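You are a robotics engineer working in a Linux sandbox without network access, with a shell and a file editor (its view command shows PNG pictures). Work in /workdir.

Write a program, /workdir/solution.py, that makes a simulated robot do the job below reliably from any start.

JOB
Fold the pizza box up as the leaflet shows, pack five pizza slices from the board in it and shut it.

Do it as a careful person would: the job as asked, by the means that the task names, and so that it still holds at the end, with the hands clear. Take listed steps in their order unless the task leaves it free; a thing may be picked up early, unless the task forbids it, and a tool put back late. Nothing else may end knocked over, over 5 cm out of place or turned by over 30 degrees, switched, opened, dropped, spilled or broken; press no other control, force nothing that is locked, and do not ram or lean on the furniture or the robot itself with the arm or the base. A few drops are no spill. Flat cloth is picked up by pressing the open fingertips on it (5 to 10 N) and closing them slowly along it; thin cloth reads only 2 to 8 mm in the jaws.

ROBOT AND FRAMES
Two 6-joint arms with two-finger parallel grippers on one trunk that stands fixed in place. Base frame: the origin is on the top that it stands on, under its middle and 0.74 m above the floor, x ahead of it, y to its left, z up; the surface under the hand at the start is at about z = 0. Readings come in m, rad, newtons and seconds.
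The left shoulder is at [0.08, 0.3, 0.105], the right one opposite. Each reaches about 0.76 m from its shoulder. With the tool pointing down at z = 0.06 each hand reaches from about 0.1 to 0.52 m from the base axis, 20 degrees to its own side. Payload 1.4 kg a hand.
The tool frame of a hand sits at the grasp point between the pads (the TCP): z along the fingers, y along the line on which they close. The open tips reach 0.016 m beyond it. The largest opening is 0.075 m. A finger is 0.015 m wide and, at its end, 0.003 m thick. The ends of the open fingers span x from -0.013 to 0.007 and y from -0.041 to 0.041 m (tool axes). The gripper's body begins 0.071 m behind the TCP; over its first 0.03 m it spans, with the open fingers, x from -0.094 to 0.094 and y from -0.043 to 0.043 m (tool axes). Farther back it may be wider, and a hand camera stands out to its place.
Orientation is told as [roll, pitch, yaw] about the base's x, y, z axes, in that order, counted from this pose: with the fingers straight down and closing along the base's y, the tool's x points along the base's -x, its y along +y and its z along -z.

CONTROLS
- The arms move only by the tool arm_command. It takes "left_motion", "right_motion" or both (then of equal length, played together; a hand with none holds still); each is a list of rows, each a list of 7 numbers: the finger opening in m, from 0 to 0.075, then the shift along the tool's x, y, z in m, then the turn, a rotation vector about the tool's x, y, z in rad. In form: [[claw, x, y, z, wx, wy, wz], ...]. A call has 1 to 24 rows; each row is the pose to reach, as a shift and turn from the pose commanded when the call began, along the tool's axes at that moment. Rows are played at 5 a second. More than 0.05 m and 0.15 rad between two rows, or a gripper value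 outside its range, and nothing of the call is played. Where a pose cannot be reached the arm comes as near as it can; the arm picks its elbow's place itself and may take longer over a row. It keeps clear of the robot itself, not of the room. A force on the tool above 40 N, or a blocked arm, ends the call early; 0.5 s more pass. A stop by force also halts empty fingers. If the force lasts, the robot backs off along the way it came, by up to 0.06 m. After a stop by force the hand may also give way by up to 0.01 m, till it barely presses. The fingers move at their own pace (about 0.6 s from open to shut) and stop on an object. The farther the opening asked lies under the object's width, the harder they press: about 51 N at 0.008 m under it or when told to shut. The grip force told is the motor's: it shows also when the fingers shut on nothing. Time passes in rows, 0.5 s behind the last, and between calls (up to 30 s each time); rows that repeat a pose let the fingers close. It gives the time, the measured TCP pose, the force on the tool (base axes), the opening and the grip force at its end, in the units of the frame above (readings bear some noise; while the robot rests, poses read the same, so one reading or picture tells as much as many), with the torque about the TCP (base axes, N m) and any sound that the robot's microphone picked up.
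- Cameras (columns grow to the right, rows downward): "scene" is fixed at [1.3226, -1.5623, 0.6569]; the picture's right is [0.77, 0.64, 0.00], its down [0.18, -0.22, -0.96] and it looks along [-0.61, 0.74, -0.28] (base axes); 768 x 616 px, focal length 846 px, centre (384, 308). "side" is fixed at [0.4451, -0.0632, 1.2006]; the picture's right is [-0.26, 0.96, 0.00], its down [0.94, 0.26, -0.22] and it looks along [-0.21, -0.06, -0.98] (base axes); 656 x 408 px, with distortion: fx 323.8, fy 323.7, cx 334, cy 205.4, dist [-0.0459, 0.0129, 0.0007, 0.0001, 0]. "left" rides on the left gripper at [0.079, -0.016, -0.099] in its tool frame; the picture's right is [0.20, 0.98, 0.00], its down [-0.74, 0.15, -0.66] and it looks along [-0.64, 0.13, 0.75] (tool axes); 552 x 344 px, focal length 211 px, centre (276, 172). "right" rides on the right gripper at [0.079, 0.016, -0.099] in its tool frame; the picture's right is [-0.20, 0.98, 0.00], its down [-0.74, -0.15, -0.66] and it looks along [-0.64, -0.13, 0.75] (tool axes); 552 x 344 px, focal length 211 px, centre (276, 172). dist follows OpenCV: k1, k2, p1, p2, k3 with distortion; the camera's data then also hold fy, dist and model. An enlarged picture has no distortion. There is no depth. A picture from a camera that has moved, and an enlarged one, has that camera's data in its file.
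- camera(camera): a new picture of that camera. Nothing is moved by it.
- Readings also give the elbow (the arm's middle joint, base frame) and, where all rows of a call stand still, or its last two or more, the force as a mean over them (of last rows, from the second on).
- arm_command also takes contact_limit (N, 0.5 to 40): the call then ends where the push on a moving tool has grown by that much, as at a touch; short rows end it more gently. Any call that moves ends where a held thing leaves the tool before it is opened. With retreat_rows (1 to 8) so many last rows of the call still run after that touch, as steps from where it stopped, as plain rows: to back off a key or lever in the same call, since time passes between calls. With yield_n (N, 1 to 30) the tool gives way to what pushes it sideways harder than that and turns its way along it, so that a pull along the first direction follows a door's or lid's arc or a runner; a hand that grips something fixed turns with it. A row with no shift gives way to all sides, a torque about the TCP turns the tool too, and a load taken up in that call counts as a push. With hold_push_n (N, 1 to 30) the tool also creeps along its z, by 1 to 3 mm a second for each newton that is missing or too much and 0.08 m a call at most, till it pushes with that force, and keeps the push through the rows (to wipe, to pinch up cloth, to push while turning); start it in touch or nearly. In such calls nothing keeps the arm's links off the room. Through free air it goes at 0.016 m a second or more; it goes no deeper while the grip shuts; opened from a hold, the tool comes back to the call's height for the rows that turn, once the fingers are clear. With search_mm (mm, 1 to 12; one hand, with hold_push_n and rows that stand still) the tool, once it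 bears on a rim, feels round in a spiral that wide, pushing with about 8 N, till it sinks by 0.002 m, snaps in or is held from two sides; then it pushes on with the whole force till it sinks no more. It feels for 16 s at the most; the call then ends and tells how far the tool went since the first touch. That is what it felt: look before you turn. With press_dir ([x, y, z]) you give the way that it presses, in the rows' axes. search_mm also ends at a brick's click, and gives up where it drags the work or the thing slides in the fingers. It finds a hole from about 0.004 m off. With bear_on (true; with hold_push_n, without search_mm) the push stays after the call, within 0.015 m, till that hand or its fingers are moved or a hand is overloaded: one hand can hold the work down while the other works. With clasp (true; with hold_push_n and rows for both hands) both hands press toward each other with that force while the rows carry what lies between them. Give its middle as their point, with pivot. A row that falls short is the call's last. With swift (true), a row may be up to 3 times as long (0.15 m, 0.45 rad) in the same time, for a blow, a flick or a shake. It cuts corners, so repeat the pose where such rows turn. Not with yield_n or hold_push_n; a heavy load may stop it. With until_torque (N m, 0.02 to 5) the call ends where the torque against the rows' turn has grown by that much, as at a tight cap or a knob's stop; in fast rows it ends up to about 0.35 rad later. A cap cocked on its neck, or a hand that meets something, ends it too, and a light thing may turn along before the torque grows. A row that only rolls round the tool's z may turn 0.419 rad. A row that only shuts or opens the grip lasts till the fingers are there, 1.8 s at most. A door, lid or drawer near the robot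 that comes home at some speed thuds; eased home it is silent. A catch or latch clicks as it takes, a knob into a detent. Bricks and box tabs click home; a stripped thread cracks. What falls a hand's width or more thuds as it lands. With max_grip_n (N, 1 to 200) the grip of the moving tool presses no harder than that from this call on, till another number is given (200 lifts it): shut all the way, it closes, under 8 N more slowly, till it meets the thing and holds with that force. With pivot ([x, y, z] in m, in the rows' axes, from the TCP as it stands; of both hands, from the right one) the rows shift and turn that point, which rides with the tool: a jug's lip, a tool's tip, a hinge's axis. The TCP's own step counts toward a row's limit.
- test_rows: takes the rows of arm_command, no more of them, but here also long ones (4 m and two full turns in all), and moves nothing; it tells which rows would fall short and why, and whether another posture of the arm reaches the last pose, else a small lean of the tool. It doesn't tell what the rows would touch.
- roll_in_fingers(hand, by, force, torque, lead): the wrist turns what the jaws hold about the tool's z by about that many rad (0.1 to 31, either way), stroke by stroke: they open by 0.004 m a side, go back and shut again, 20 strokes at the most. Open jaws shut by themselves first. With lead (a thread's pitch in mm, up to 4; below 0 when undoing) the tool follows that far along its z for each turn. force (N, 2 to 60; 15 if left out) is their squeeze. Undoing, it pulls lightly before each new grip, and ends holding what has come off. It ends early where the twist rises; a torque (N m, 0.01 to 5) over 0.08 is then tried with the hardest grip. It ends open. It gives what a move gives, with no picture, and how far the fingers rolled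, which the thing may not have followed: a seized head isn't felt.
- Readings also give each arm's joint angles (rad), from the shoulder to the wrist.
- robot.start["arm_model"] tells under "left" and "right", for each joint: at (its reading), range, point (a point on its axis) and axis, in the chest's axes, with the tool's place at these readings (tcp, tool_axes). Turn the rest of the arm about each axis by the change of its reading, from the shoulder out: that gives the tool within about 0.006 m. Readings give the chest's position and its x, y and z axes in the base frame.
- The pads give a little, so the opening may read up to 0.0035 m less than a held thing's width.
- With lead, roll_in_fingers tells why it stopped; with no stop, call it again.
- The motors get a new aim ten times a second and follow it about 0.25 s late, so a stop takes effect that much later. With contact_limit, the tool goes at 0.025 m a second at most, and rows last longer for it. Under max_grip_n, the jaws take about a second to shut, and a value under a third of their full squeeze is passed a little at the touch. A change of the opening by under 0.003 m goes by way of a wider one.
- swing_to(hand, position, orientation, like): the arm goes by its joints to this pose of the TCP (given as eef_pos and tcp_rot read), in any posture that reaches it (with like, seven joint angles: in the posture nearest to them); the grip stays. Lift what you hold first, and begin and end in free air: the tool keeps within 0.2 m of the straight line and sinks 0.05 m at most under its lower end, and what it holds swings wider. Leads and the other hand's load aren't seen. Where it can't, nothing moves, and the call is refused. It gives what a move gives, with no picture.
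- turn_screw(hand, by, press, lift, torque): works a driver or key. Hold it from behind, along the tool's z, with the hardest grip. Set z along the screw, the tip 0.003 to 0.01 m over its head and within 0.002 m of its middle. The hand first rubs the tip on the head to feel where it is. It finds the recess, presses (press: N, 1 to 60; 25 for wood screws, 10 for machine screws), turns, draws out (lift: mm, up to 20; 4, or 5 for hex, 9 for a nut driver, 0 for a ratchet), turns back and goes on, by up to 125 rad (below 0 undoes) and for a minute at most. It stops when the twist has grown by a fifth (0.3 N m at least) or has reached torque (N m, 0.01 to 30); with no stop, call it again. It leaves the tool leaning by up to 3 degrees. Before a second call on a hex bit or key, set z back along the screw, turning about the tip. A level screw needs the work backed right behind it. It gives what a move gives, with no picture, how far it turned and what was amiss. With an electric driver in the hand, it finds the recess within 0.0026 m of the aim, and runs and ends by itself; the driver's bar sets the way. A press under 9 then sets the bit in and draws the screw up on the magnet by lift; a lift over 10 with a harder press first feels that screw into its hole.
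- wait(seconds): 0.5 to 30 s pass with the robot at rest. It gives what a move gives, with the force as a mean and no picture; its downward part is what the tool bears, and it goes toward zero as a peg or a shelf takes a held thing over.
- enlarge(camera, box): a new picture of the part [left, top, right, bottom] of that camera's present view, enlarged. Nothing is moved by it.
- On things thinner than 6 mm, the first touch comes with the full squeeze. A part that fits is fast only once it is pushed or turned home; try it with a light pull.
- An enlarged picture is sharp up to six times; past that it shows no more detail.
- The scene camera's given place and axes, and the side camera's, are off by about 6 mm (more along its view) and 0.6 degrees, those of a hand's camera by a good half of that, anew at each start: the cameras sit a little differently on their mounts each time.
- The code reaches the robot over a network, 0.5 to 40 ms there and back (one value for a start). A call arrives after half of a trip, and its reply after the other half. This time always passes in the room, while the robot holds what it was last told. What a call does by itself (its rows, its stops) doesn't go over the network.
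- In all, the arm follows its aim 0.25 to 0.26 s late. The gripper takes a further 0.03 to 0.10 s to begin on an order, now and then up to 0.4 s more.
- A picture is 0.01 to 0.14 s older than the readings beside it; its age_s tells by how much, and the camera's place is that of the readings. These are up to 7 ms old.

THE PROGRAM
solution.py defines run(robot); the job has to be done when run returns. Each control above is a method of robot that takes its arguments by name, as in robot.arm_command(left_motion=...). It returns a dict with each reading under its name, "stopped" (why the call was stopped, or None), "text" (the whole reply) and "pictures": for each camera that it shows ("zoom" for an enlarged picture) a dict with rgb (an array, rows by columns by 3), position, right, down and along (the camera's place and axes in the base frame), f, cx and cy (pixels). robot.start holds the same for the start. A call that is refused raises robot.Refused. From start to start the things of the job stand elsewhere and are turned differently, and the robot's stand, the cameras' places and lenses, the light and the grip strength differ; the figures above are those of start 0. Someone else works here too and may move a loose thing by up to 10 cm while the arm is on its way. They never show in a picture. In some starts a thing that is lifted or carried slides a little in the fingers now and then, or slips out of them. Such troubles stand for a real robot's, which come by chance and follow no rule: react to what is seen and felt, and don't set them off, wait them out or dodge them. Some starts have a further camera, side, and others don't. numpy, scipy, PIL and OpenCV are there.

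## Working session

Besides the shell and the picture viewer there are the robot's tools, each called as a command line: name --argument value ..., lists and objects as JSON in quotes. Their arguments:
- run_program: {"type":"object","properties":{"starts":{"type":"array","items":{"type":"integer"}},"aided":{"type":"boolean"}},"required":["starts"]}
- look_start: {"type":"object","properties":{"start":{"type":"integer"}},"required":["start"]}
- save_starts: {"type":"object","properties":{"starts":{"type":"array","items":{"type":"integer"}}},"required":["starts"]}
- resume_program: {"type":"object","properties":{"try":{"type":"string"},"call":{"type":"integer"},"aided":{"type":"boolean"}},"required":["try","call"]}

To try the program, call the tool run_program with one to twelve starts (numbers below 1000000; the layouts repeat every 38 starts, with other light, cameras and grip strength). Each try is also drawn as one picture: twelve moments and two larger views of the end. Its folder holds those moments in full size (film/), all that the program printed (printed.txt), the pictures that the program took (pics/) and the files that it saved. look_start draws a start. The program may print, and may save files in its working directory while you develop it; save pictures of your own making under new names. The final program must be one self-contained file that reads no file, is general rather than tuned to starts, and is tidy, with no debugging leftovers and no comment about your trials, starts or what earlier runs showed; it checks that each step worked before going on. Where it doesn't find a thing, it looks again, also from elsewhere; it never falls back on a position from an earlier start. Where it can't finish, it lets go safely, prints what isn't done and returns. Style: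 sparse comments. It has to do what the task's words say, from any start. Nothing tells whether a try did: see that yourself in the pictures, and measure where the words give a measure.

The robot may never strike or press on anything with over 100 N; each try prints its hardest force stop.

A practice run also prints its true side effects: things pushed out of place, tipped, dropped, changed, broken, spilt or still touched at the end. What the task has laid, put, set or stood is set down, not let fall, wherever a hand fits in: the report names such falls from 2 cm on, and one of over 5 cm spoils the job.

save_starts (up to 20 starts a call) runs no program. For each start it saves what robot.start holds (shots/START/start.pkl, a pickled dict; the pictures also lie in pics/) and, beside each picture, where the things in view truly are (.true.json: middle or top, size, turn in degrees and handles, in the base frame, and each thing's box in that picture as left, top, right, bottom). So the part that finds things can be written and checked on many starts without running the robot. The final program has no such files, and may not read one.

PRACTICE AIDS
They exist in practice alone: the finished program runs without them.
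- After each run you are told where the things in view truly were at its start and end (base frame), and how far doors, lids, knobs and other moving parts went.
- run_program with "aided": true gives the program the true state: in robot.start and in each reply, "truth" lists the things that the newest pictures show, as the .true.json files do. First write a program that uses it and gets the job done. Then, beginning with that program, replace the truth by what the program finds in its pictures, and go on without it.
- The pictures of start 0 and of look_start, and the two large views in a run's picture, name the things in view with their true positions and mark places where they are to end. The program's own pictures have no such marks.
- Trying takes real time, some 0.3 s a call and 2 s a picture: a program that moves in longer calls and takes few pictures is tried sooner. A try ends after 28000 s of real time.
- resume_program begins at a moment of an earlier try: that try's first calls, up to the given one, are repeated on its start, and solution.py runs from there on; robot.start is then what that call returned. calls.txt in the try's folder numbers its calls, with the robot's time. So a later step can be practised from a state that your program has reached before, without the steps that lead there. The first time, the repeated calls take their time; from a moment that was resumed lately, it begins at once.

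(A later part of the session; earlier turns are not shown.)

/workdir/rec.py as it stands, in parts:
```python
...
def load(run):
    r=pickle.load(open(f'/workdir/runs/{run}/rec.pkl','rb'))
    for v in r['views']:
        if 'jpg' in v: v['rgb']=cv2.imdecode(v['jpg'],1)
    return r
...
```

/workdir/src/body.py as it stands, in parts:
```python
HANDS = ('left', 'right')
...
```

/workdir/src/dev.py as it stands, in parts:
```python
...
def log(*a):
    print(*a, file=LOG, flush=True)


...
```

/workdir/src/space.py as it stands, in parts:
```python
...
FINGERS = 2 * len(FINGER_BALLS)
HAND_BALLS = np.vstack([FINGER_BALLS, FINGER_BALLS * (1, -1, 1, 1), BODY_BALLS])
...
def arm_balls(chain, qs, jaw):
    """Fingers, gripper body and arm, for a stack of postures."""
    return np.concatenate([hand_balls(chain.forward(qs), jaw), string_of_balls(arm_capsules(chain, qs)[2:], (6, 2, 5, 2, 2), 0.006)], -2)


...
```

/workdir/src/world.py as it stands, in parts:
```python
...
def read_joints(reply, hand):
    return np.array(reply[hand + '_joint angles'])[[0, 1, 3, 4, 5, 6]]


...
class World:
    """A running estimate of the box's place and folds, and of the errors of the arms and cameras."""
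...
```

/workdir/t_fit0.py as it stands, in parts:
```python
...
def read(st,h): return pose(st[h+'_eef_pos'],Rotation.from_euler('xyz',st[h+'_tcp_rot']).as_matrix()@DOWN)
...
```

```bash
cd /workdir; cat src/world.py src/kin.py
```

```text
def nudge(x):
    return pose(x[:3], turn(x[3:6], 1.0))


def read_pose(reply, hand):
    return pose(reply[hand + '_eef_pos'], Rotation.from_euler('xyz', reply[hand + '_tcp_rot']).as_matrix() @ DOWN)


def read_joints(reply, hand):
    return np.array(reply[hand + '_joint angles'])[[0, 1, 3, 4, 5, 6]]


def weight_torques(chain, q):
    F = chain.frames(q)
    p = [apply(T, a) for T, a in zip(F, chain.point)]
    tool = F[-1] @ chain.home
    loads = [(1, 1.3, (p[1] + p[2]) / 2), (2, 0.9, (p[2] + p[3]) / 2), (3, 0.45, p[4]),
             (4, 0.4, apply(tool, (-0.044, 0, -0.16))), (5, 0.6, apply(tool, (-0.035, 0, -0.085)))]
    tau = np.zeros(6)
    for j in range(1, 6):
        arm = sum(m * (c - p[j]) for link, m, c in loads if link >= j)
        a = F[j][:3, :3] @ chain.axis[j]
        tau[j] = 9.81 * (arm[0] * a[1] - arm[1] * a[0])
    return tau


class View:
    """One picture, with the robot's readings at that time."""

    def __init__(self, camera, picture, reply):
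        self.camera, self.reply = camera, reply
        self.rgb = picture['rgb']
        self.f, self.centre = picture['f'], vec(picture['cx'], picture['cy']) - 0.5
        if 'dist' in picture:
            K = np.array([[self.f, 0, self.centre[0]], [0, picture.get('fy', self.f), self.centre[1]], [0, 0, 1]])
            K2 = K.copy()
            K2[1, 1] = self.f
            self.rgb = cv2.undistort(self.rgb, K, np.array(picture['dist'], float), None, K2)
        u, _, vt = np.linalg.svd(np.column_stack([picture['right'], picture['down'], picture['along']]))
        self.told = pose(picture['position'], u @ vt)
        self.log = np.log(self.rgb.astype(np.float32) + 12)
        self.gray = self.log.mean(2)
        self.size = vec(*self.gray.shape[::-1])
        self.slip = np.zeros(6)
        self.hidden = None

    def project(self, eye, points):
        q = (points - eye[:3, 3]) @ eye[:3, :3]
        return q[..., :2] / np.maximum(q[..., 2:], 1e-3) * self.f + self.centre, q[..., 2]

    def within(self, uv, margin=0):
        return ((uv > margin) & (uv < self.size - 1 - margin)).all(-1)

    def sample(self, image, uv, outside=np.nan):
        uv = np.clip(uv, -1e4, 1e4).astype(np.float32)
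        return cv2.remap(image, uv[..., 0], uv[..., 1], cv2.INTER_LINEAR, borderValue=(outside,) * 4)


class World:
    """A running estimate of the box's place and folds, and of the errors of the arms and cameras."""

    ARM = [0.005] * 3 + [0.015] * 3 + [0.015] * 3 + [0.05] * 3 + [0.002, 0.003, 0.006, 0.004] + [0.004] * 2
    LENS = [0.003] * 3 + [0.005] * 3
    FIXED = [0.01] * 3 + [0.012] * 3
    SLIP = vec(0.0005, 0.0005, 0.0005, 0.002, 0.002, 0.002)

    def __init__(self, start):
        self.chain = {h: Chain(start, h) for h in HANDS}
        parts = {'box': [0.0] * 6, 'folds': [0.0] * len(FOLDS), 'scene': self.FIXED, 'side': self.FIXED}
        for h in HANDS:
            parts[h + ' arm'], parts[h] = self.ARM, self.LENS
        ends = np.cumsum([len(p) for p in parts.values()])
        self.part = {k: np.arange(e - len(p), e) for (k, p), e in zip(parts.items(), ends)}
        self.x = np.zeros(ends[-1])
        self.P = np.diag(np.concatenate(list(parts.values())) ** 2)

    def box(self, x=None):
        b = (self.x if x is None else x)[self.part['box']]
        return flat_pose(b[0], b[1], b[2]) @ nudge([0, 0, b[3], b[4], b[5], 0])

    def folds(self, x=None):
        return dict(zip(FOLDS, (self.x if x is None else x)[self.part['folds']]))

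    def fold(self, name):
        return self.x[self.index(name)]

    def index(self, name):
        return self.part['folds'][FOLDS.index(name)]

    def assume(self, i, value, spread):
        self.x[i] = value
        self.P[i, :] = self.P[:, i] = 0
        self.P[i, i] = np.square(spread)

    def put_box(self, T, shift=0.01, twist=0.03):
        self.assume(self.part['box'], [T[0, 3], T[1, 3], yaw_of(T), 0, 0, 0], [shift, shift, twist, 0, 0, 0])

    def loosen(self, shift, twist):
        i = self.part['box'][:3]
        self.P[i, i] += np.square([shift, shift, twist])

    def joint_error(self, hand, tau, x):
        e = x[self.part[hand + ' arm']]
        d = e[6:12].copy()
        d[1:5] += e[12:16] * (tau[1:5] - (6, 3.5, 0, 0))
        d[3:5] += e[16:18] * np.tanh(tau[3:5] / 0.05)
        return d

    def tool(self, hand, reply, x=None, tau=None):
        """Where the tool truly is at these readings."""
        x = self.x if x is None else x
        chain, q = self.chain[hand], read_joints(reply, hand)
        tau = weight_torques(chain, q) if tau is None else tau
        true = nudge(x[self.part[hand + ' arm']]) @ chain.forward(q + self.joint_error(hand, tau, x))
        return true @ inv(chain.forward(q)) @ read_pose(reply, hand)

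    def felt(self, hand, reply, spot, height, spread):
        """Takes in that this spot of the tool bears on something of known height."""
        z = apply(self.tool(hand, reply), spot)[2]
        J = np.zeros(len(self.x))
        for i in self.part[hand + ' arm']:
            x = self.x.copy()
            x[i] += 1e-5
            J[i] = (apply(self.tool(hand, reply, x), spot)[2] - z) / 1e-5
        gain = self.P @ J / (J @ self.P @ J + spread ** 2)
        self.x = self.x + gain * (height - z)
        self.P = self.P - np.outer(gain, J @ self.P)

    def motor_joints(self, hand, Ts):
        """The joint readings at which the tool truly is at these poses."""
        chain = self.chain[hand]
        q = chain.joints(inv(nudge(self.x[self.part[hand + ' arm']])) @ np.asarray(Ts))[0]
        return np.array([a - self.joint_error(hand, weight_torques(chain, a), self.x) for a in q])

    def reach(self, hand, Ts):
        """The posture at each of these true poses, and the room that the arm has there."""
        error = self.joint_error(hand, vec(0, 6, 3.5, 0, 0, 0), self.x)
        q, room = self.chain[hand].joints(Ts, error)
        return q + error, room

    def eye(self, view, x=None, slip=None):
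        x = self.x if x is None else x
        slip = view.slip if slip is None else slip
        error = nudge(x[self.part[view.camera]])
        if view.camera not in HANDS:
            return view.told @ error @ nudge(slip * 0.2)
        mount = inv(read_pose(view.reply, view.camera)) @ view.told
        return self.tool(view.camera, view.reply, x) @ nudge(slip) @ mount @ error

    def robot_mask(self, view):
        eye = self.eye(view)
        hulls = [capsule_hull(*c) for c in POST]
        for h in HANDS:
            tool = self.tool(h, view.reply)
            pieces = finger_pieces(view.reply[h + '_width']) + [RAIL]
            capsules = arm_capsules(self.chain[h], read_joints(view.reply, h))
            if h == view.camera:
                capsules = capsules[:3]
            else:
                pieces += [MOTOR, MOUNT]
            hulls += [apply(tool, p) for p in pieces] + [capsule_hull(*c) for c in capsules]
        mask = np.zeros(view.gray.shape, np.uint8)
        for points in hulls:
            depth = (points - eye[:3, 3]) @ eye[:3, 2] - 0.02
            front, behind = np.nonzero(depth > 0)[0], np.nonzero(depth <= 0)[0]
            if not len(front):
                continue
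            cuts = [points[i] + (points[j] - points[i]) * depth[i] / (depth[i] - depth[j]) for i in front for j in behind]
            uv = view.project(eye, np.array(list(points[front]) + cuts))[0]
            cv2.fillConvexPoly(mask, cv2.convexHull(np.clip(uv, -2e4, 2e4).astype(np.int32)), 1)
        return cv2.dilate(mask, np.ones((7, 7), np.uint8)).astype(np.float32)

    def frames(self, x=None):
        box = self.box(x)
        return np.array([box @ T for T in panel_frames(self.folds(x)).values()])

    def marks(self, view, x=None):
        """The edge points that this view should show."""
        x = self.x if x is None else x
        eye, frames = self.eye(view, x), self.frames(x)
        local = np.einsum('pji,pj->pi', frames[:, :3, :3], eye[:3, 3] - frames[:, :3, 3])
        seen_from = local[MARK_PANEL]
        upper = seen_from[:, 2] > THICK / 2
        place = np.column_stack([MARK_XY, np.where(upper, THICK, 0.0)])
        ray = seen_from - place
        length = np.linalg.norm(ray, axis=1)
        R = frames[MARK_PANEL, :3, :3]
        points = np.einsum('nij,nj->ni', R, place) + frames[MARK_PANEL, :3, 3]
        angle = np.abs(x[self.part['folds']])[MARK_FOLD]
        crease = MARK_FOLD >= 0
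        ridge = crease & (angle < 0.2)
        keep = ~crease | (ridge & upper & (MARK_PANEL == MARK_FOLD + 1)) | (crease & ~upper & (angle > 0.9))
        keep &= np.abs(ray[:, 2]) > 0.1 * length
        uv, depth = view.project(eye, points)
        keep &= (depth > 0.03) & view.within(uv, -20)
        index = np.nonzero(keep)[0]
        clear = np.ones(len(index), bool)
        for i, name in enumerate(NAMES):
            p = (points[index] - frames[i, :3, 3]) @ frames[i, :3, :3]
            a, b = p[:, 2] - THICK / 2, local[i, 2] - THICK / 2
            through = np.nonzero((a * b < 0) & (MARK_PANEL[index] != i))[0]
            s = (a[through] / (a[through] - b))[:, None]
            clear[through[inside(PANELS[name]['outline'], p[through, :2] * (1 - s) + local[i, :2] * s)]] = False
        index = index[clear]
        out = np.einsum('nij,nj->ni', R[index, :, :2], MARK_NORMAL[index])
        along = view.project(eye, points[index] + 0.001 * np.cross(R[index, :, 2], out))[0] - uv[index]
        across = view.project(eye, points[index] + 0.001 * out)[0] - uv[index]
        scale = np.linalg.norm(along, axis=1) + 1e-9
        normal = along[:, ::-1] * (1, -1) / scale[:, None]
        width = (across * normal).sum(1)
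        band = (ray[index, :2] * MARK_NORMAL[index]).sum(1) / length[index] * THICK * view.f / depth[index]
        return dict(index=index, place=place[index], uv=uv[index], normal=normal * np.sign(width)[:, None], width=np.abs(width),
                    weight=np.minimum(1, scale), ridge=ridge[index], cut=~crease[index], band=band)

    def evidence(self, view, m, reach):
        """How much each place across each mark looks like that edge, in half pixels; and where it can't be seen."""
        if view.hidden is None:
            view.hidden = self.robot_mask(view)
        pad = 24
        steps = np.arange(-2 * reach - pad, 2 * reach + pad + 1) / 2
        line = m['uv'][:, None] + m['normal'][:, None] * steps[:, None]
        along = m['normal'][:, None, ::-1] * (1, -1)
        profile = np.mean([view.sample(view.gray, line + k * along) for k in (-2, 0, 2)], 0)
        blind = ndimage.maximum_filter1d(np.isnan(profile) | (view.sample(view.hidden, line, 1) > 0), 7)
        profile = np.nan_to_num(profile, nan=4.0)
        slope = 2 * ndimage.gaussian_filter1d(profile, 1.5, order=1)
        rising = np.where(m['cut'] & (m['band'] > 1), 0.0, np.where(m['cut'], 0.6, 0.8))[:, None]
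        strength = np.maximum(np.tanh(-slope / 0.09), rising * np.tanh(slope / 0.09)) ** 2
        peak = np.abs(slope)
        for sigma, rows in ((2.5, m['width'] < 0.9), (4.5, (m['width'] >= 0.9) & (m['width'] < 1.6)), (7.0, m['width'] >= 1.6)):
            rows = rows & m['ridge']
            dip = ndimage.gaussian_filter1d(profile[rows] - profile[rows].mean(1, keepdims=True), sigma, order=2) * sigma ** 2
            even = np.abs(ndimage.gaussian_filter1d(profile[rows], sigma, order=1) * sigma) < 0.04
            strength[rows] = 0.5 * np.tanh(np.maximum(dip, 0) / 0.02) ** 2 * (dip < 0.07) * even
            peak[rows] = dip
        strength *= (peak >= np.roll(peak, 1, 1)) & (peak > np.roll(peak, -1, 1)) & ~blind
        return strength[:, pad:-pad], blind[:, pad:-pad]

    def slopes(self, view, m):
        """How far each mark moves across its edge per unit of each unknown, and of the view's own slip."""
        def pixels(frames, eye):
            T = frames[MARK_PANEL[m['index']]]
            points = np.einsum('nij,nj->ni', T[:, :3, :3], m['place']) + T[:, :3, 3]
            return (view.project(eye, points)[0] * m['normal']).sum(1)

        frames, eye = self.frames(), self.eye(view)
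        now = pixels(frames, eye)
        J = np.zeros((len(now), len(self.x) + 6))
        shape = np.r_[self.part['box'], self.part['folds']]
        for i in np.r_[shape, self.part[view.camera], self.part.get(view.camera + ' arm', [])].astype(int):
            if self.P[i, i] > 0:
                x = self.x.copy()
                x[i] += 1e-5
                J[:, i] = ((pixels(self.frames(x), eye) if i in shape else pixels(frames, self.eye(view, x))) - now) / 1e-5
        for i, d in enumerate(np.eye(6)):
            J[:, len(self.x) + i] = (pixels(frames, self.eye(view, slip=view.slip + 1e-5 * d)) - now) / 1e-5
        return J

    def fit(self, views):
        """Moves the estimate to where the pictures show the card's edges. Gives the share of them found."""
        n, x0 = len(self.x), self.x.copy()
        value, basis = np.linalg.eigh(self.P)
        root = linalg.block_diag((basis * np.sqrt(np.maximum(value, 0)))[:, value > 1e-14], *[np.diag(self.SLIP)] * len(views))
        z = np.zeros(root.shape[1])
        rng = np.random.default_rng(0)
        for stage, most in enumerate((70, 12, 5)):
            sets = [(k, v, m) for k, v in enumerate(views) for m in [self.marks(v)] if len(m['index']) > 5]
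            if not sets:
                self.x = x0
                return 0.0
            rows = []
            for k, v, m in sets:
                J = self.slopes(v, m)
                rows.append(J[:, :n] @ root[:n] + J[:, n:] @ root[n + 6 * k:n + 6 * k + 6])
            A = np.vstack(rows)
            spread = np.percentile(np.linalg.norm(A, axis=1), 90)
            reach = int(np.clip(3 * spread, 5, most))
            strength, blind = (np.vstack(a) for a in zip(*[self.evidence(v, m, reach) for _, v, m in sets]))
            weight = np.concatenate([m['weight'] for _, _, m in sets])
            u, s, vt = np.linalg.svd(A, full_matrices=False)
            vt = vt[s > 0.05]
            tries = 1 if stage == 2 else int(np.clip(2 * reach, 8, 120))
            start = rng.normal(size=(tries, len(vt))) * min(0.9, reach / spread / 3)
            start[0] = 0
            step, H, found, at = self.climb(A @ vt.T, strength, weight, reach, vt @ z, start)
            z = z + vt.T @ step
            self.x = x0 + root[:n] @ z
            for k, v in enumerate(views):
                v.slip = root[n + 6 * k:n + 6 * k + 6] @ z
        weight = weight * ~blind[np.arange(len(at)), at] * np.concatenate([m['cut'] for _, _, m in sets])
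        share = (weight * found).sum() / (weight.sum() + 5)
        if share < 0.3:
            self.x = x0
            for v in views:
                v.slip = np.zeros(6)
        else:
            gain = root[:n] @ vt.T
            self.P = self.P - gain @ (np.eye(len(H)) - np.linalg.inv(H)) @ gain.T
        return share

    @staticmethod
    def climb(A, strength, weight, reach, z, steps):
        places = np.arange(-2 * reach, 2 * reach + 1) / 2
        rows = np.arange(len(A))
        for blur in np.geomspace(max(1.2, reach / 5), 0.9 if reach < 8 else 1.5, 4):
            kernel = np.exp(-0.5 * (np.arange(-int(6 * blur), int(6 * blur) + 1) / 2 / blur) ** 2)
            mass = ndimage.correlate1d(strength, kernel, mode='constant')
            moment = ndimage.correlate1d(strength * places, kernel, mode='constant')
            for _ in range(4):
                at = np.clip(np.round(2 * (steps @ A.T + reach)).astype(int), 0, len(places) - 1)
                a = mass[rows, at]
                pull = weight * a / (a + 0.15) * 0.25 / blur ** 2
                H = (A.T * pull[:, None].astype(np.float32)) @ A + np.eye(A.shape[1])
                steps = np.linalg.solve(H, ((pull * moment[rows, at] / (a + 1e-9)) @ A - z)[..., None])[..., 0]
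            score = 0.5 * (weight * np.minimum(a, 1)).sum(1) - 0.5 * ((z + steps) ** 2).sum(1)
            order = np.argsort(-score)[:max(3, len(steps) // 2)]
            steps = steps[order]
        best = order[0]
        return steps[0], H[best], np.minimum(a[best], 1), at[best]


# The gripper as boxes in the tool's axes: fingers, rail, motor and camera.
GRIPPER = np.array([((-50, -45, -54), (7, 45, 16)), ((-94, -47, -75), (7, 47, -54)), ((-94, -33, -200), (-12, 33, -75)),
                    ((-12, -28, -122), (98, 28, -88))]) / 1000


class Chain:
    """Closed-form kinematics of one arm, measured off the robot's own arm model."""

    def __init__(self, start, hand):
        m = start['arm_model'][hand]
        chest = vec(*start['chest position'])
        use = [0, 1, 3, 4, 5, 6]
        self.at = np.array(m['at'])[use]
        self.range = np.array(m['range'])[use]
        self.point = np.array(m['point'])[use] + chest
        self.axis = np.array([unit(vec(*a)) for a in np.array(m['axis'])[use]])
        u, _, vt = np.linalg.svd(np.array(m['tool_axes']).T)
        self.home = pose(chest + m['tcp'], u @ vt)
        self.twist = np.zeros((6, 4, 4))
        self.twist[:, :3, :3] = np.cross(np.eye(3), self.axis[:, None])
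        self.twist[:, :3, 3] = np.cross(self.point, self.axis)
        self.base = self.point[0, :2]
        self.sign = np.sign([self.axis[0, 2], 1, 1, 1, 1, 1])
        out = np.cross(self.axis[1], Z)
        self.yaw0 = math.atan2(out[1], out[0]) - self.sign[0] * self.at[0]
        n = np.cross(self.axis[4], self.axis[5])
        s = np.linalg.solve(np.column_stack([self.axis[4], -self.axis[5], n]), self.point[5] - self.point[4])
        wrist = self.point[4] + s[0] * self.axis[4]
        self.wrist = apply(inv(self.home), wrist)
        plane = [complex(p[2], (p[:2] - self.base) @ out[:2]) for p in (*self.point[1:4], wrist)]
        self.shoulder = plane[0]
        self.links = np.diff(plane)
        self.rest = turn(Z, -self.yaw0 - self.sign[0] * self.at[0])
        self.tilt_axis = self.rest @ self.axis[4]
        self.roll_axis = self.rest @ self.axis[5]

    def frames(self, q):
        """How each link has moved from the model's posture; for one posture or a stack of them."""
        d = (np.asarray(q) - self.at)[..., None, None]
        T = np.eye(4) + np.sin(d) * self.twist + (1 - np.cos(d)) * (self.twist @ self.twist)
        return list(itertools.accumulate(np.moveaxis(T, -3, 0), np.matmul))

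    def forward(self, q):
        return self.frames(q)[-1] @ self.home

    def jacobian(self, q):
        F = self.frames(q)
        axis = np.array([T[:3, :3] @ a for T, a in zip(F, self.axis)])
        point = np.array([apply(T, p) for T, p in zip(F, self.point)])
        return np.hstack([np.cross(axis, (F[-1] @ self.home)[:3, 3] - point), axis]).T

    def joints(self, Ts, error=0.0):
        """Joint readings for a stack of tool poses, and how far each pose is from the arm's limits (rad)."""
        Ts = np.asarray(Ts)
        R = Ts[:, :3, :3]
        w = Ts[:, :3, 3] + R @ self.wrist
        d = w[:, :2] - self.base
        yaw = np.arctan2(d[:, 1], d[:, 0])
        out = np.column_stack([np.cos(yaw), np.sin(yaw), 0 * yaw])
        side = np.cross(Z, out)
        z = R[:, :, 2]
        lean = np.arcsin(np.clip((z * side).sum(1), -1, 1))
        pitch = np.arctan2((z * out).sum(1), z[:, 2]) % (2 * math.pi)
        z0 = self.rest @ self.home[:3, 2]
        swing = pitch - math.atan2(z0[0], z0[2]) % (2 * math.pi)
        a, b, c = self.links
        reach = w[:, 2] + 1j * np.hypot(*d.T) - c * np.exp(1j * swing) - self.shoulder
        cos = (np.abs(reach) ** 2 - abs(a) ** 2 - abs(b) ** 2) / (2 * abs(a) * abs(b))
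        bend = np.arccos(np.clip(cos, -1, 1))
        d3 = bend - np.angle(b / a)
        d2 = np.angle(reach / (a + b * np.exp(1j * d3)))
        q = np.empty((len(Ts), 6))
        q[:, 0] = self.sign[0] * wrap(yaw - self.yaw0)
        q[:, 1] = self.at[1] + d2
        q[:, 2] = self.at[2] + d3
        q[:, 3] = self.at[3] + wrap(swing - d2 - d3)
        q[:, 4] = self.at[4] + np.sign(self.tilt_axis[0]) * (lean - math.asin(z0[1]))
        x = np.cross(side, z)
        x /= np.maximum(np.linalg.norm(x, axis=1, keepdims=True), 1e-9)
        roll = np.arctan2((np.cross(x, R[:, :, 0]) * z).sum(1), (x * R[:, :, 0]).sum(1))
        x0, h0 = unit(np.cross(Y, z0)), self.rest @ self.home[:3, 0]
        roll -= math.atan2(np.cross(x0, h0) @ z0, x0 @ h0)
        q[:, 5] = self.at[5] + np.sign(self.roll_axis @ z0) * wrap(roll)
        q -= error
        room = np.minimum(q - self.range[:, 0], self.range[:, 1] - q).min(1)
        room = np.minimum(room, np.where(cos < 1, bend - 0.25, -0.25 - (cos - 1)))
        close = np.nonzero((np.hypot(*d.T) < 0.27) & (room > 0))[0]
        for share, radius in ((0, 0.062), (0.25, 0.041), (0.5, 0.041)):
            spot = self.shoulder + share * a * np.exp(1j * d2[close, None])
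            spot = np.r_[self.base, 0] + spot.imag * out[close] + spot.real * Z - Ts[close, :3, 3]
            spot = np.einsum('nji,nj->ni', R[close], spot)[:, None]
            apart = np.linalg.norm(np.maximum(np.maximum(GRIPPER[:, 0] - spot, spot - GRIPPER[:, 1]), 0), axis=2).min(1)
            room[close] = np.minimum(room[close], 10 * (apart - radius))
        return q, room
```

```bash
cd /workdir; for d in runs/02[3-9]* runs/03*; do echo -n "$d: "; grep -h "^real" $d/log.txt 2>/dev/null | tail -1; echo; done 2>/dev/null | grep real; nproc; cat brief.py; cat fake.py; cat base.py; python3 brief.py 038 2>/dev/null | head -70
```

```text
runs/031_start1: real 1147 sim 613 cpu 48
runs/031_start115: real 1088 sim 584 cpu 42
runs/031_start39: real 1231 sim 700 cpu 57
runs/031_start77: real 641 sim 326 cpu 64
runs/032_start1: real 393 sim 228 cpu 32
runs/032_start115: real 625 sim 349 cpu 59
runs/032_start153: real 1071 sim 618 cpu 91
runs/032_start39: real 787 sim 439 cpu 65
runs/032_start77: real 674 sim 383 cpu 62
runs/033_start1: real 1321 sim 711 cpu 215
runs/033_start115: real 871 sim 474 cpu 142
runs/033_start153: real 1214 sim 648 cpu 201
runs/033_start191: real 741 sim 373 cpu 169
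runs/033_start229: real 1103 sim 598 cpu 175
runs/033_start267: real 165 sim 83 cpu 36
runs/033_start39: real 1058 sim 587 cpu 172
runs/033_start77: real 1445 sim 805 cpu 267
runs/034_start1: real 973 sim 536 cpu 156
runs/034_start115: real 1018 sim 568 cpu 157
runs/034_start153: real 1030 sim 574 cpu 161
runs/034_start39: real 988 sim 564 cpu 155
runs/034_start77: real 992 sim 540 cpu 152
runs/035_start77: real 788 sim 566 cpu 39
runs/036_start1: real 1557 sim 886 cpu 237
runs/036_start115: real 1378 sim 771 cpu 154
runs/036_start153: real 1401 sim 814 cpu 189
runs/036_start191: real 1516 sim 851 cpu 181
runs/036_start39: real 1658 sim 919 cpu 189
runs/036_start77: real 1173 sim 643 cpu 158
runs/037_start1: real 1050 sim 616 cpu 146
runs/037_start115: real 927 sim 554 cpu 127
runs/037_start39: real 1021 sim 598 cpu 145
runs/037_start77: real 982 sim 573 cpu 142
runs/038_start1: real 1434 sim 802 cpu 175
runs/038_start115: real 1223 sim 630 cpu 152
runs/038_start39: real 1696 sim 940 cpu 226
runs/038_start77: real 1925 sim 1082 cpu 238
runs/039_start1: real 136 sim 87 cpu 9
runs/039_start39: real 142 sim 87 cpu 10
2
import sys,re,glob
for d in sorted(glob.glob(f'/workdir/runs/{sys.argv[1]}_*')):
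    L=open(d+'/log.txt').read().split('\n')
    print('==',d.split('_')[-1],L[0][:90] if L[0].startswith('variant') else '')
    out=[]; st={}; peak={}
    def flush():
        if out and peak: out[-1]+=' '+','.join(f'{k}{peak[k]}>{st[k]}' if peak[k]!=st[k] else f'{k}{st[k]}' for k in peak if abs(peak[k]-b0.get(k,0))>9 or abs(st[k]-b0.get(k,0))>5)
    b0={}
    for l in L:
        if l.startswith('#'):
            flush(); peak={}; b0=dict(st)
            m=re.match(r"# \('(\w+)', '?([\w+-]+)'?\) (\w)",l)
            out.append(f'{m[1]} {m[2]} {m[3]}:' if m else re.sub(r'\s+',' ',l[2:].split('cpu')[0]))
        elif l.startswith('SNAG') and out: out[-1]+=' SNAG('+(re.search(r'\d+ N',l) or re.search(r'(?<=SNAG).{0,26}',l))[0].strip()+')'
        elif l.startswith('real'): out.append(l)
        elif ' tip=' in l:
            for k,v in re.findall(r' ([a-z]{3,5}[+-]?)=(-?\d+)(?= |$)',l):
                st[k]=int(v); peak[k]=max(peak.get(k,-99),int(v))
    print(' | '.join(out))
"""Kinematic stand-in for the robot, to test the planning."""
import pickle, sys, json, glob, time
for f in 'geom kin card body world space rig ops site plan jobs dev'.split():
    exec(open(f'/workdir/src/{f}.py').read())
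LOG = sys.stdout
TABLES = {}
def things(n):
    T = {}; sl = {}
    for f in glob.glob(f'/workdir/shots/{n}/pics/*.true.json'):
        for t in json.load(open(f))['things']:
            T[t['name']] = t
            if t['name'] == 'pizza slice': sl[tuple(t['centre'])] = t
    return T, list(sl.values())
class Fake:
    class Refused(Exception): pass
    def __init__(self, n):
        self.start = pickle.load(open(f'/workdir/shots/{n}/start.pkl', 'rb'))
        self.chain = {h: Chain(self.start, h) for h in HANDS}
        self.T = {h: read_pose(self.start, h) for h in HANDS}
        self.w = {h: 0.075 for h in HANDS}
        self.t = 0
    def reply(self):
        r = dict(stopped=None, text='', time=self.t)
        for h in HANDS:
            r[h + '_eef_pos'] = self.T[h][:3, 3]; r[h + '_tcp_rot'] = Rotation.from_matrix(self.T[h][:3, :3] @ DOWN).as_euler('xyz')
            r[h + '_joint angles'] = np.insert(self.chain[h].joints([self.T[h]])[0][0], 2, 0)
            r[h + '_width'] = self.w[h]; r[h + '_force'] = np.zeros(3); r[h + '_gripper_force'] = 0
        return r
    def arm_command(self, **a):
        for h in HANDS:
            if h + '_motion' in a:
                row = a[h + '_motion'][-1]
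                self.T[h] = self.T[h] @ pose(row[1:4], turn(row[4:], 1.0)); self.w[h] = max(row[0], 0.042 if a.get('max_grip_n') == 16 else 0.003)
                self.t += 0.5 + 0.2 * len(a[h + '_motion'])
        return self.reply()
    def swing_to(self, hand, position, orientation, like):
        self.T[hand] = pose(position, Rotation.from_euler('xyz', orientation).as_matrix() @ DOWN)
        return self.reply()
def feel(self, hand, step, spot, height, stay=0):
    self.move(hand, step); return 0.0
Rig.feel = feel
Hands.play = _play
Hands.take_hold = _take
def go(n, table=None):
    T, sl = things(n)
    g = Hands(Fake(n)); w = g.world
    TRUTH.update(box=T['pizza box'], board=T['board'], slices=sl)
    g.site = true_site()
    if table: g.site.table, g.site.half = table
    w.put_box(true_box())
    a = dict.fromkeys(FOLDS, 0.0)
    for _ in range(60):
        jobs = coming_jobs(a, [g.picks(p) for p in g.site.slices])
        if not jobs: break
        t = time.process_time()
        ready = ready_jobs(jobs)
        choice = g.choose(ready)
        if choice:
            job, h = choice[:2]
            g.job_name = job.name
            g.perform(*choice)
            k = jobs.index(job)
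            a.update(job.after)
            for name, v in a.items(): w.assume(w.index(name), rad(v), 0)
            print(f'{job.name} {h} cost {choice[2].cost:.1f} t={g.now["time"]:.0f} cpu {time.process_time() - t:.1f}')
        else:
            h = g.relocate(jobs, ready)
            print(f'# drag {h}', w.x[:3] * [1e3, 1e3, 57.3], f'cpu {time.process_time() - t:.1f}')
if __name__ == '__main__':
    go(int(sys.argv[1]))
import pickle, sys, json, glob, time, os
for f in 'geom kin card body world space rig ops site plan jobs'.split() + os.environ.get('MORE', '').split():
    exec(compile(open(f'/workdir/src/{f}.py').read(), f, 'exec'))
np.set_printoptions(suppress=True, precision=1, linewidth=200)
def shot(n): return pickle.load(open(f'/workdir/shots/{n}/start.pkl', 'rb'))
def things(n):
    T = {}; sl = {}
    for f in glob.glob(f'/workdir/shots/{n}/pics/*.true.json'):
        for t in json.load(open(f))['things']:
            T[t['name']] = t
            if t['name'] == 'pizza slice': sl[tuple(t['centre'])] = t
    return T, list(sl.values())
def sheet(tiles, cols, name):
    while len(tiles) % cols: tiles.append(tiles[0] * 0)
    cv2.imwrite(name, np.vstack([np.hstack(tiles[i:i + cols]) for i in range(0, len(tiles), cols)])[..., ::-1])
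== start1 variant 3 {'empty': 1, 'tricks': 'rutd', 'reach': 0.043, 'scoop': 4} /workdir/runs/038_sta
pry side+ r: side+13 | pry side+ r: side+77>38 | pry side- r: side-10 | pry side- r: side-59>30 | press side- r: side-125>68 | press side- r: side-136>90 | drag right [ 313. -149.7 33.3]  | press side+ r: side-76,side+136>73 | press side+ r: side+136>77 | turn ear+ l: side+88>77,ear+144>76 | turn heel- r: heel-124>65,side-87>76 | turn heel+ r: heel+144>76,side-82 | drag right [ 251.5 -166.6 111.2]  | turn ear- r: side-87>76,ear-137>73 | pry inner r: rim13 | pry inner r: inner12>-1,rim48>20 | raise front l: front36>16,inner9>1,rim45>23 | raise front l: front77>35,rim34>23,ear-84>80,side-86 | drag right [259.7 -93.3 106.6]  | lock front l: ear+90,ear-110>90,front90,side+90,side-76,inner111>95,rim96>85 | pry flap r: flap13 | pry flap r: flap68>39 | pry wing- r: wing-16,side-90 | pry wing- r: wing-86>41 | press wing- r: wing-138>74 | press wing- r: wing-148>82 | press flap r: flap125>67 | press flap r: flap126>71 | drag right [ 194.3 -170.1 -151.9]  | pry wing+ r: flap68>64,wing+24 | pry wing+ r: wing+133>65 | press wing+ r: wing+145>79 | raise lid r: wing+89>79 | raise lid r: lid14>12,wing+89>79 | raise lid r: lid56,wing+89>79 | shut lid l: SNAG(out of reach) SNAG(2 out of reach) SNAG(no place for the box) SNAG(2 out of reach) | real 1434 sim 802 cpu 175
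== start115 variant 2 {'tricks': 'urtd', 'lean': 0, 'flap': (80, 160), 'wing': (82, 160)} /workdir/run
pry side+ r: side+6 | pry side+ r: side+53>23 | pry side+ r: side+92>44 | pry side- r: side-6 | pry side- r: side-52>25 | press side+ r: side+127>68 | press side+ r: side+137>77 | pry side- r: side-93>45 | press side- r: SNAG(40 N) | press side- r: side-134>72 | turn heel+ l: heel+144>76,side+88>77 | turn ear- r: ear-125>65,side-88>78 | drag right [ 272.9 -169.2 100.9]  | turn heel- r: heel-144>76 | turn ear+ r: side+87>77,ear+144>76 | pry inner r: rim8 | pry inner r: inner10>1,rim48>22 | raise front l: front42>19,rim42>26 | raise front l: front74>34,ear-82>69,side-78 | drag right [258.2 -96.4 107.3]  | raise front l: front79>42,side-73>65 | lock front l: SNAG(44 N) ear+90,front90,side+88,ear-117>115,inner16,rim82,side-91 | lock front l: ear+86>84,ear-76>67,front60>45,inner10>6,rim87>51,side-72>66 | lock front l: | real 1223 sim 630 cpu 152
== start39 variant 1 {'empty': 1, 'tricks': 'rtud', 'lean': 10, 'flap': (55, 115)} /workdir/runs/038_
pry side+ r:  | pry side+ r: side+52>24 | pry side+ r: side+110>54 | pry side- r: | pry side- r: | pry side- r: side-25 | press side+ r: side+123>66 | pry side- r: side-108>53 | press side+ r: side+137>76 | press side- r: side-125>68 | press side- r: side-135>76 | turn heel+ l: side+87>76,heel+144>76 | turn ear- r: heel+69,ear-125>65,side-89 | drag right [ 250.3 -150.2 94.5]  | turn heel- r: side-87>76,heel-144>76 | turn ear+ r: side+86>77,ear+144>76 | pry inner r: rim9 | pry inner r: inner10>0,rim50>22 | raise front l: front56>28,rim43>24,ear-74,side-67 | raise front l: front74>15,side-88 | drag right [ 270.6 -105.1 101.2]  ear-65,front27,side-79 | drag right [ 247.1 -122.3 111.8]  | raise front l: side-88,front78>30,ear-84>81 | drag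 right [ 259. -103.8 110. ]  | lock front l: ear+90,ear-112>90,side+89,front90,inner110>99,rim95>81 | pry flap r: | pry flap r: flap8 | pry flap r: flap68>35 | pry wing- r: wing-10 | pry wing- r: wing-55>35 | press wing- r: wing-124>67 | press wing- r: wing-140>77 | press flap r: flap113>61 | drag right [ 202.6 -168.5 -152.4]  | pry wing+ r: wing+27 | pry wing+ r: wing+116>56 | press wing+ r: wing+142>77 | raise lid r: wing+90>77,back12>0,lid50 | raise lid r: wing+89>77,back13>0 | raise lid r: lid56>23,wing+88>77,back14>0 | drag right [ 263. -108. 115.]  | shut lid r: SNAG(out of reach) SNAG(2 out of reach) lid114,wing+69 | shut lid r: SNAG(no wall in the fingers) SNAG(2 out of reach) | real 1696 sim 940 cpu 226
== start77 variant 0 {'tricks': 'trud'} /workdir/runs/038_start77
pry side+ r: side+6 | pry side+ r: side+51>30 | pry side- r:  | pry side- r: side-23 | pry side- r: side-91>44 | press side- r: side-133>71 | press side- r: side-136>90 | drag right [ 331.3 -156.3 34.1]  | press side+ r: side-77,side+80>34 | press side+ r: side+139>75 | turn heel- r: heel-144>76 | turn heel+ r: heel+124>65,side+87>75 | turn ear+ l: side+87>75,ear+69>34,side-89 | drag right [ 340.1 -148.8 151.7]  | finish ear+ r: side-77,ear+141>74 | turn ear- r: SNAG(no free path) | turn ear- l: ear-94>48,side-87>77 | finish ear- l: ear-143>75 | pry inner r: rim12 | pry inner r: inner10>0,rim48>22 | raise front l: front76>32,rim45>24,ear+84>74,ear-85>83,side-88 | drag right [258.1 -90. 100.6]  ear-75,side-80 | drag right [256.2 -96.7 111.6]  | raise front l: front80>42,ear+86>74,ear-86 | lock front l: ear+90,ear-110>90,front90,side+90,inner111>98,rim97>82,side-91>89 | pry flap r: | pry flap r: flap9 | pry flap r: flap57>36 | pry wing- r: wing-14 | pry wing- r: wing-74>39 | press wing- r: wing-140>76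 | press wing- r: wing-140>80 | press flap r: flap124>66 | press flap r: flap123>70 | drag right [312.5 -72.3 90.8]  | drag left [389.7 -70.9 31.3]  | pry wing+ r: wing+17 | pry wing+ r: wing+89>45 | press wing+ r: wing+135>72 | press wing+ r: wing+122>72 | raise lid l: wing+89>72,back9>0,lid54 | raise lid l: lid64>28,wing+91>72,back10>0 | raise lid l: lid66,wing+90>72,back10>0 | pack0 slice l: SNAG(no slice in the fingers) | pack0 slice l: SNAG(no slice in the fingers) | pack0 slice l: SNAG(no slice in the fingers) | pack0 slice l: SNAG(no slice in the fingers) | pack1 slice r: SNAG(no slice in the fingers) lid30 | drag left [317. -65.1 93.2]  | pack1 slice l: SNAG(no slice in the fingers) | pack1 slice l: SNAG(no slice in the fingers) | real 1925 sim 1082 cpu 238
```

```bash
cd /workdir; grep -n -A22 "^# ('shut'" runs/038_start1/log.txt | cut -c1-260 | head -50; grep -A16 "^# ('lock'" runs/038_start{1,39,77}/log.txt | cut -d- -f2- | cut -c1-150
```

```text
219:# ('shut', 'lid') left cost 1.1 call 399 t=767 cpu 1.1
220-  hold r tip=78,-69,28 w=9 e=-0,0,0 F=0,2,0 g=36 box=188,-181,2 -156 t0 lid=23
221-  l tip=-238,-60,70 w=75 e=1,0,-0 F=4,-3,1 g=0 box=189,-181,2 -156 t0 
222-  l tip=-33,-49,150 w=75 e=2,-9,0 F=12,6,11 g=0 box=175,-192,2 -159 t0 lid=96 wing-=79
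223-   TEXT right hand out of reach, approached as far as the arm can: row 4 (row 4: the arm would meet the other arm; short by 0.007 m and 0.0 rad)
224-SNAG out of reach
225-   TEXT right hand out of reach, approached as far as the arm can: row 3 (row 3: the arm would meet the other arm; short by 0.023 m and 0.0 rad)
226-SNAG2 out of reach
227-   fit 0.34 err [-2.7  6.1] 0.2
228-SNAG no place for the box
229-   TEXT right hand out of reach, approached as far as the arm can: row 3 (row 3: the arm would meet the other arm; short by 0.023 m and 0.0 rad)
230-SNAG2 out of reach
231-   fit 0.37 err [-1.8  6.6] -0.0
232-real 1434 sim 802 cpu 175
runs/038_start1/log.txt:# ('lock', 'front') left cost 0.2 call 225 t=477 cpu 1.4
  hold r tip=-31,126,23 w=2 e=-0,-0,-0 F=0,0,0 g=48 box=257,-90,2 -254 t0 ear+=81 ear-=73 front=32 side+=87 side-=76
  l tip=217,35,35 w=56 e=1,0,-0 F=0,-0,2 g=0 box=257,-89,2 -254 t0 
  l tip=82,34,79 w=56 e=-5,-1,-0 F=-2,5,-1 g=0 box=258,-93,2 -255 t0 ear+=90 ear-=100 front=90 inner=5 rim=35
  l tip=68,33,59 w=56 e=-1,-1,-0 F=-0,3,8 g=0 ear-=110 inner=13 rim=65
  l tip=67,33,46 w=56 e=-1,-0,-0 F=0,2,8 g=0 box=258,-94,2 -255 t0 ear-=105 rim=85
  l tip=56,34,22 w=42 e=-1,-0,-0 F=-2,4,8 g=2 box=257,-95,2 -255 t0 ear-=93 inner=34 rim=96 side+=90
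   stopped: stopped in row 5 (left hand): the held thing left the tool; the commanded pose is now the measured one
   TEXT stopped in row 5 (left hand): the held thing left the tool; the commanded pose is now the measured one
  l tip=64,35,13 w=31 e=-1,-0,-0 F=-1,2,1 g=2 box=256,-95,2 -255 t0 ear-=90 inner=56
  l tip=71,35,13 w=9 e=-1,-0,-1 F=-1,4,10 g=55 box=256,-97,2 -256 t0 inner=111 rim=69
   TEXT heard: click, click
  l tip=74,37,10 w=8 e=-1,-0,-1 F=-2,5,0 g=55 box=255,-94,3 -254 t1 inner=95 rim=85
  l tip=73,36,11 w=8 e=-1,-0,-1 F=1,2,2 g=56 box=256,-94,3 -255 t1 
  l tip=73,31,9 w=8 e=-0,-2,-1 F=-5,2,2 g=55 box=258,-94,2 -255 t0 
  l tip=74,30,7 w=8 e=0,-2,-1 F=-2,1,21 g=55 
  l tip=71,32,65 w=33 e=-0,-1,-0 F=0,-1,-1 g=0 
-
runs/038_start39/log.txt:# ('lock', 'front') left cost 0.6 call 275 t=560 cpu 1.7
  hold r tip=-16,127,22 w=3 e=-0,-0,-0 F=0,-1,2 g=26 box=253,-108,2 -252 t0 ear+=80 ear-=65 side+=87 side-=76
  l tip=214,-33,49 w=56 e=0,0,0 F=-0,-0,1 g=0 box=252,-106,2 -251 t0 ear+=82
  l tip=79,-36,80 w=56 e=-4,-2,0 F=-2,6,0 g=0 box=254,-109,2 -252 t0 ear+=90 ear-=101 front=90 inner=4 rim=35 side-=68
  l tip=66,-37,59 w=56 e=-1,-1,-0 F=-3,3,6 g=0 ear-=112 inner=13 rim=64 side-=80
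  l tip=64,-37,45 w=56 e=-1,-1,0 F=-1,2,7 g=0 ear-=107 rim=83 side+=89 side-=90
  l tip=58,-36,25 w=41 e=-1,-0,-0 F=-1,5,8 g=2 ear-=92 inner=33 rim=95
   stopped: stopped in row 5 (left hand): the held thing left the tool; the commanded pose is now the measured one
   TEXT stopped in row 5 (left hand): the held thing left the tool; the commanded pose is now the measured one
  l tip=65,-35,19 w=30 e=-2,-0,-0 F=-2,3,-1 g=4 box=254,-110,3 -253 t0 ear-=90 inner=57
  l tip=69,-36,17 w=11 e=-2,-1,-2 F=-3,8,7 g=51 box=254,-115,2 -254 t0 inner=110 rim=70
   TEXT heard: click, click
  l tip=73,-34,14 w=9 e=-1,0,-1 F=-3,4,4 g=55 box=252,-110,2 -251 t0 inner=99 rim=81
  l tip=72,-38,14 w=9 e=-0,-2,-1 F=-4,3,4 g=55 box=254,-110,2 -252 t0 
  l tip=72,-36,14 w=9 e=-1,-1,-1 F=1,0,6 g=55 box=253,-111,2 -252 t0 
  l tip=73,-36,11 w=9 e=-0,-1,-1 F=2,-1,23 g=54 
  l tip=71,-37,67 w=34 e=-1,-1,-0 F=0,0,-1 g=0 
-
runs/038_start77/log.txt:# ('lock', 'front') left cost 0.6 call 280 t=587 cpu 1.7
  hold r tip=-17,128,23 w=2 e=-0,-0,0 F=-1,-0,0 g=54 box=248,-98,2 -251 t0 ear+=83 ear-=75 front=38 side+=88
  l tip=212,-35,53 w=56 e=1,-0,-0 F=0,-0,1 g=0 
  l tip=78,-36,79 w=56 e=-5,-2,0 F=-3,5,0 g=0 box=248,-102,2 -253 t0 ear+=90 ear-=99 front=90 inner=4 rim=34 side-=72
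  l tip=65,-37,59 w=56 e=-2,-1,0 F=-1,1,7 g=0 ear-=110 inner=12 rim=65 side-=81
  l tip=64,-36,44 w=56 e=-1,-1,0 F=0,0,7 g=0 ear-=104 rim=88 side-=91
  l tip=55,-36,24 w=41 e=-2,-1,-0 F=-2,3,7 g=2 box=248,-102,2 -252 t0 ear-=92 inner=32 rim=97 side+=90
   stopped: stopped in row 5 (left hand): the held thing left the tool; the commanded pose is now the measured one
   TEXT stopped in row 5 (left hand): the held thing left the tool; the commanded pose is now the measured one
  l tip=60,-35,19 w=30 e=-2,-1,-0 F=0,1,0 g=2 box=247,-102,2 -252 t0 ear-=90 inner=52
  l tip=67,-35,18 w=9 e=-2,-1,-1 F=-3,5,9 g=55 box=247,-104,2 -253 t0 inner=111 rim=69 side-=89
  l tip=72,-34,16 w=8 e=-1,-1,-0 F=-4,2,10 g=54 box=245,-101,2 -252 t0 inner=108 rim=72
   TEXT heard: click, click
  l tip=67,-35,13 w=9 e=-2,-0,0 F=-3,2,2 g=55 box=248,-107,4 -251 t2 inner=98 rim=82
  l tip=67,-34,14 w=9 e=-2,-1,0 F=4,-1,4 g=55 box=249,-106,4 -251 t2 
  l tip=68,-35,11 w=8 e=-1,-0,0 F=-2,1,19 g=55 
  l tip=72,-36,69 w=33 e=-1,-1,-0 F=1,-1,-0 g=0 box=249,-106,4 -251 t1 
```

```bash
cd /workdir; cat t_tab.py; cat rec.py; cat t_calls.py
```

```text
exec(open('base.py').read())
res=0.008
xs=np.arange(1.0,-0.6,-res); ys=np.arange(0.95,-1.15,-res)
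P=np.stack([*np.meshgrid(xs,ys,indexing='ij'),np.zeros((len(xs),len(ys)))],-1)
tiles=[]
for n in range(20):
    s=shot(n); w=World(s)
    v=View('scene',s['pictures']['scene'],s)
    uv,d=v.project(w.eye(v),P)
    rgb=cv2.GaussianBlur(v.rgb.astype(np.float32),(0,0),1.5)
    top=v.sample(rgb,uv); top[d<0.1]=np.nan
    hid=v.sample(w.robot_mask(v),uv,1)>0
    warm=np.log((top[...,0]+3)/(top[...,2]+3))
    im=cv2.applyColorMap(np.clip((np.nan_to_num(warm)+0.2)*250,0,255).astype(np.uint8),cv2.COLORMAP_TURBO)[...,::-1].copy()
    im[hid|np.isnan(warm)]=0
    cv2.putText(im,str(n),(5,20),0,0.7,(255,255,255),2)
    tiles.append(im)
sheet(tiles,5,'pics/m.png')
import sys,pickle,cv2,numpy as np
def load(run):
    r=pickle.load(open(f'/workdir/runs/{run}/rec.pkl','rb'))
    for v in r['views']:
        if 'jpg' in v: v['rgb']=cv2.imdecode(v['jpg'],1)
    return r
if __name__=='__main__':
    r=load(sys.argv[1]); a,b=int(sys.argv[2]),int(sys.argv[3]); cam=sys.argv[4] if len(sys.argv)>4 else 'scene'
    cols=int(sys.argv[5]) if len(sys.argv)>5 else 3
    W=1440//cols
    t=[]
    for v in r['views']:
        if a<=v['call']<=b and (cam=='all' or v['camera']==cam or (cam=='hand' and v['camera'] in('left','right'))):
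            im=cv2.resize(v['rgb'],(W,int(W*0.75)),interpolation=cv2.INTER_AREA).copy(); cv2.putText(im,f"{v['call']} {v['job']}",(4,16),0,0.5,(255,255,0),1); t.append(im)
    while len(t)%cols: t.append(t[0]*0)
    cv2.imwrite('/workdir/pics/m.png',np.vstack([np.hstack(t[i:i+cols]) for i in range(0,len(t),cols)])[...,::-1])
exec(open('base.py').read())
import rec
r=rec.load(sys.argv[1]); a,b=float(sys.argv[2]),float(sys.argv[3])
for c in r['record']:
    rep=c['reply']
    if a<=rep['time']<=b:
        args=c['args']; h='left' if 'left_motion' in args else 'right' if 'right_motion' in args else args.get('hand','right')
        m=np.array(args.get(h+'_motion',[[0]*7]))
        bx=[t for t in rep.get('truth',[]) if t['name']=='pizza box']
        print(round(rep['time'],1),c['name'],h[0],'rows',len(m),'jaw',np.round(m[[0,-1],0]*1e3),'d',np.round(m[-1,1:4]*1e3),{k:v for k,v in args.items() if 'motion' not in k and k not in('like','position','orientation')},'pos',np.round(np.array(rep[h+'_eef_pos'])*1e3),'w',round(rep[h+'_width']*1e3),'F',np.round(rep[h+'_force']),bx and (np.round(np.array(bx[0]['centre'])*1e3),bx[0]['yaw']-90,bx[0]['tilt']),(rep['stopped'] or '')[:40])
```

```bash
cd /workdir; cat > t_meet.py <<'E'
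exec(open('base.py').read())
import rec
for run in sorted(glob.glob('runs/03[3-8]_*')):
    try: r=rec.load(run[5:]) if 'meet' in open(run+'/log.txt').read() else None
    except Exception as e: r=None
    if not r: continue
    w=World(r['start'])
    for c in r['record']:
        rep=c['reply']
        for k in rep:
            if 'out of reach' in k and 'meet' in str(rep[k])+k:
                B={h:arm_balls(w.chain[h],read_joints(rep,h),rep[h+'_width']) for h in HANDS}
                D=np.linalg.norm(B['left'][:,None,:3]-B['right'][None,:,:3],axis=2)-B['left'][:,None,3]-B['right'][None,:,3]
                i,j=np.unravel_index(D.argmin(),D.shape)
                print(run[5:],round(rep['time']),k[:6],'clear',round(D.min()*1e3),i,j,len(HAND_BALLS),FINGERS)
E
python3 t_meet.py; python3 t_tab.py
```

```text
037_start39 563 left h clear -27 68 58 52 30
038_start1 795 right  clear -6 17 50 52 30
038_start1 796 right  clear -11 17 50 52 30
038_start1 801 right  clear -12 17 50 52 30
038_start39 914 right  clear -31 64 63 52 30
038_start39 916 left h clear -32 64 63 52 30
038_start39 939 left h clear -27 64 63 52 30
```

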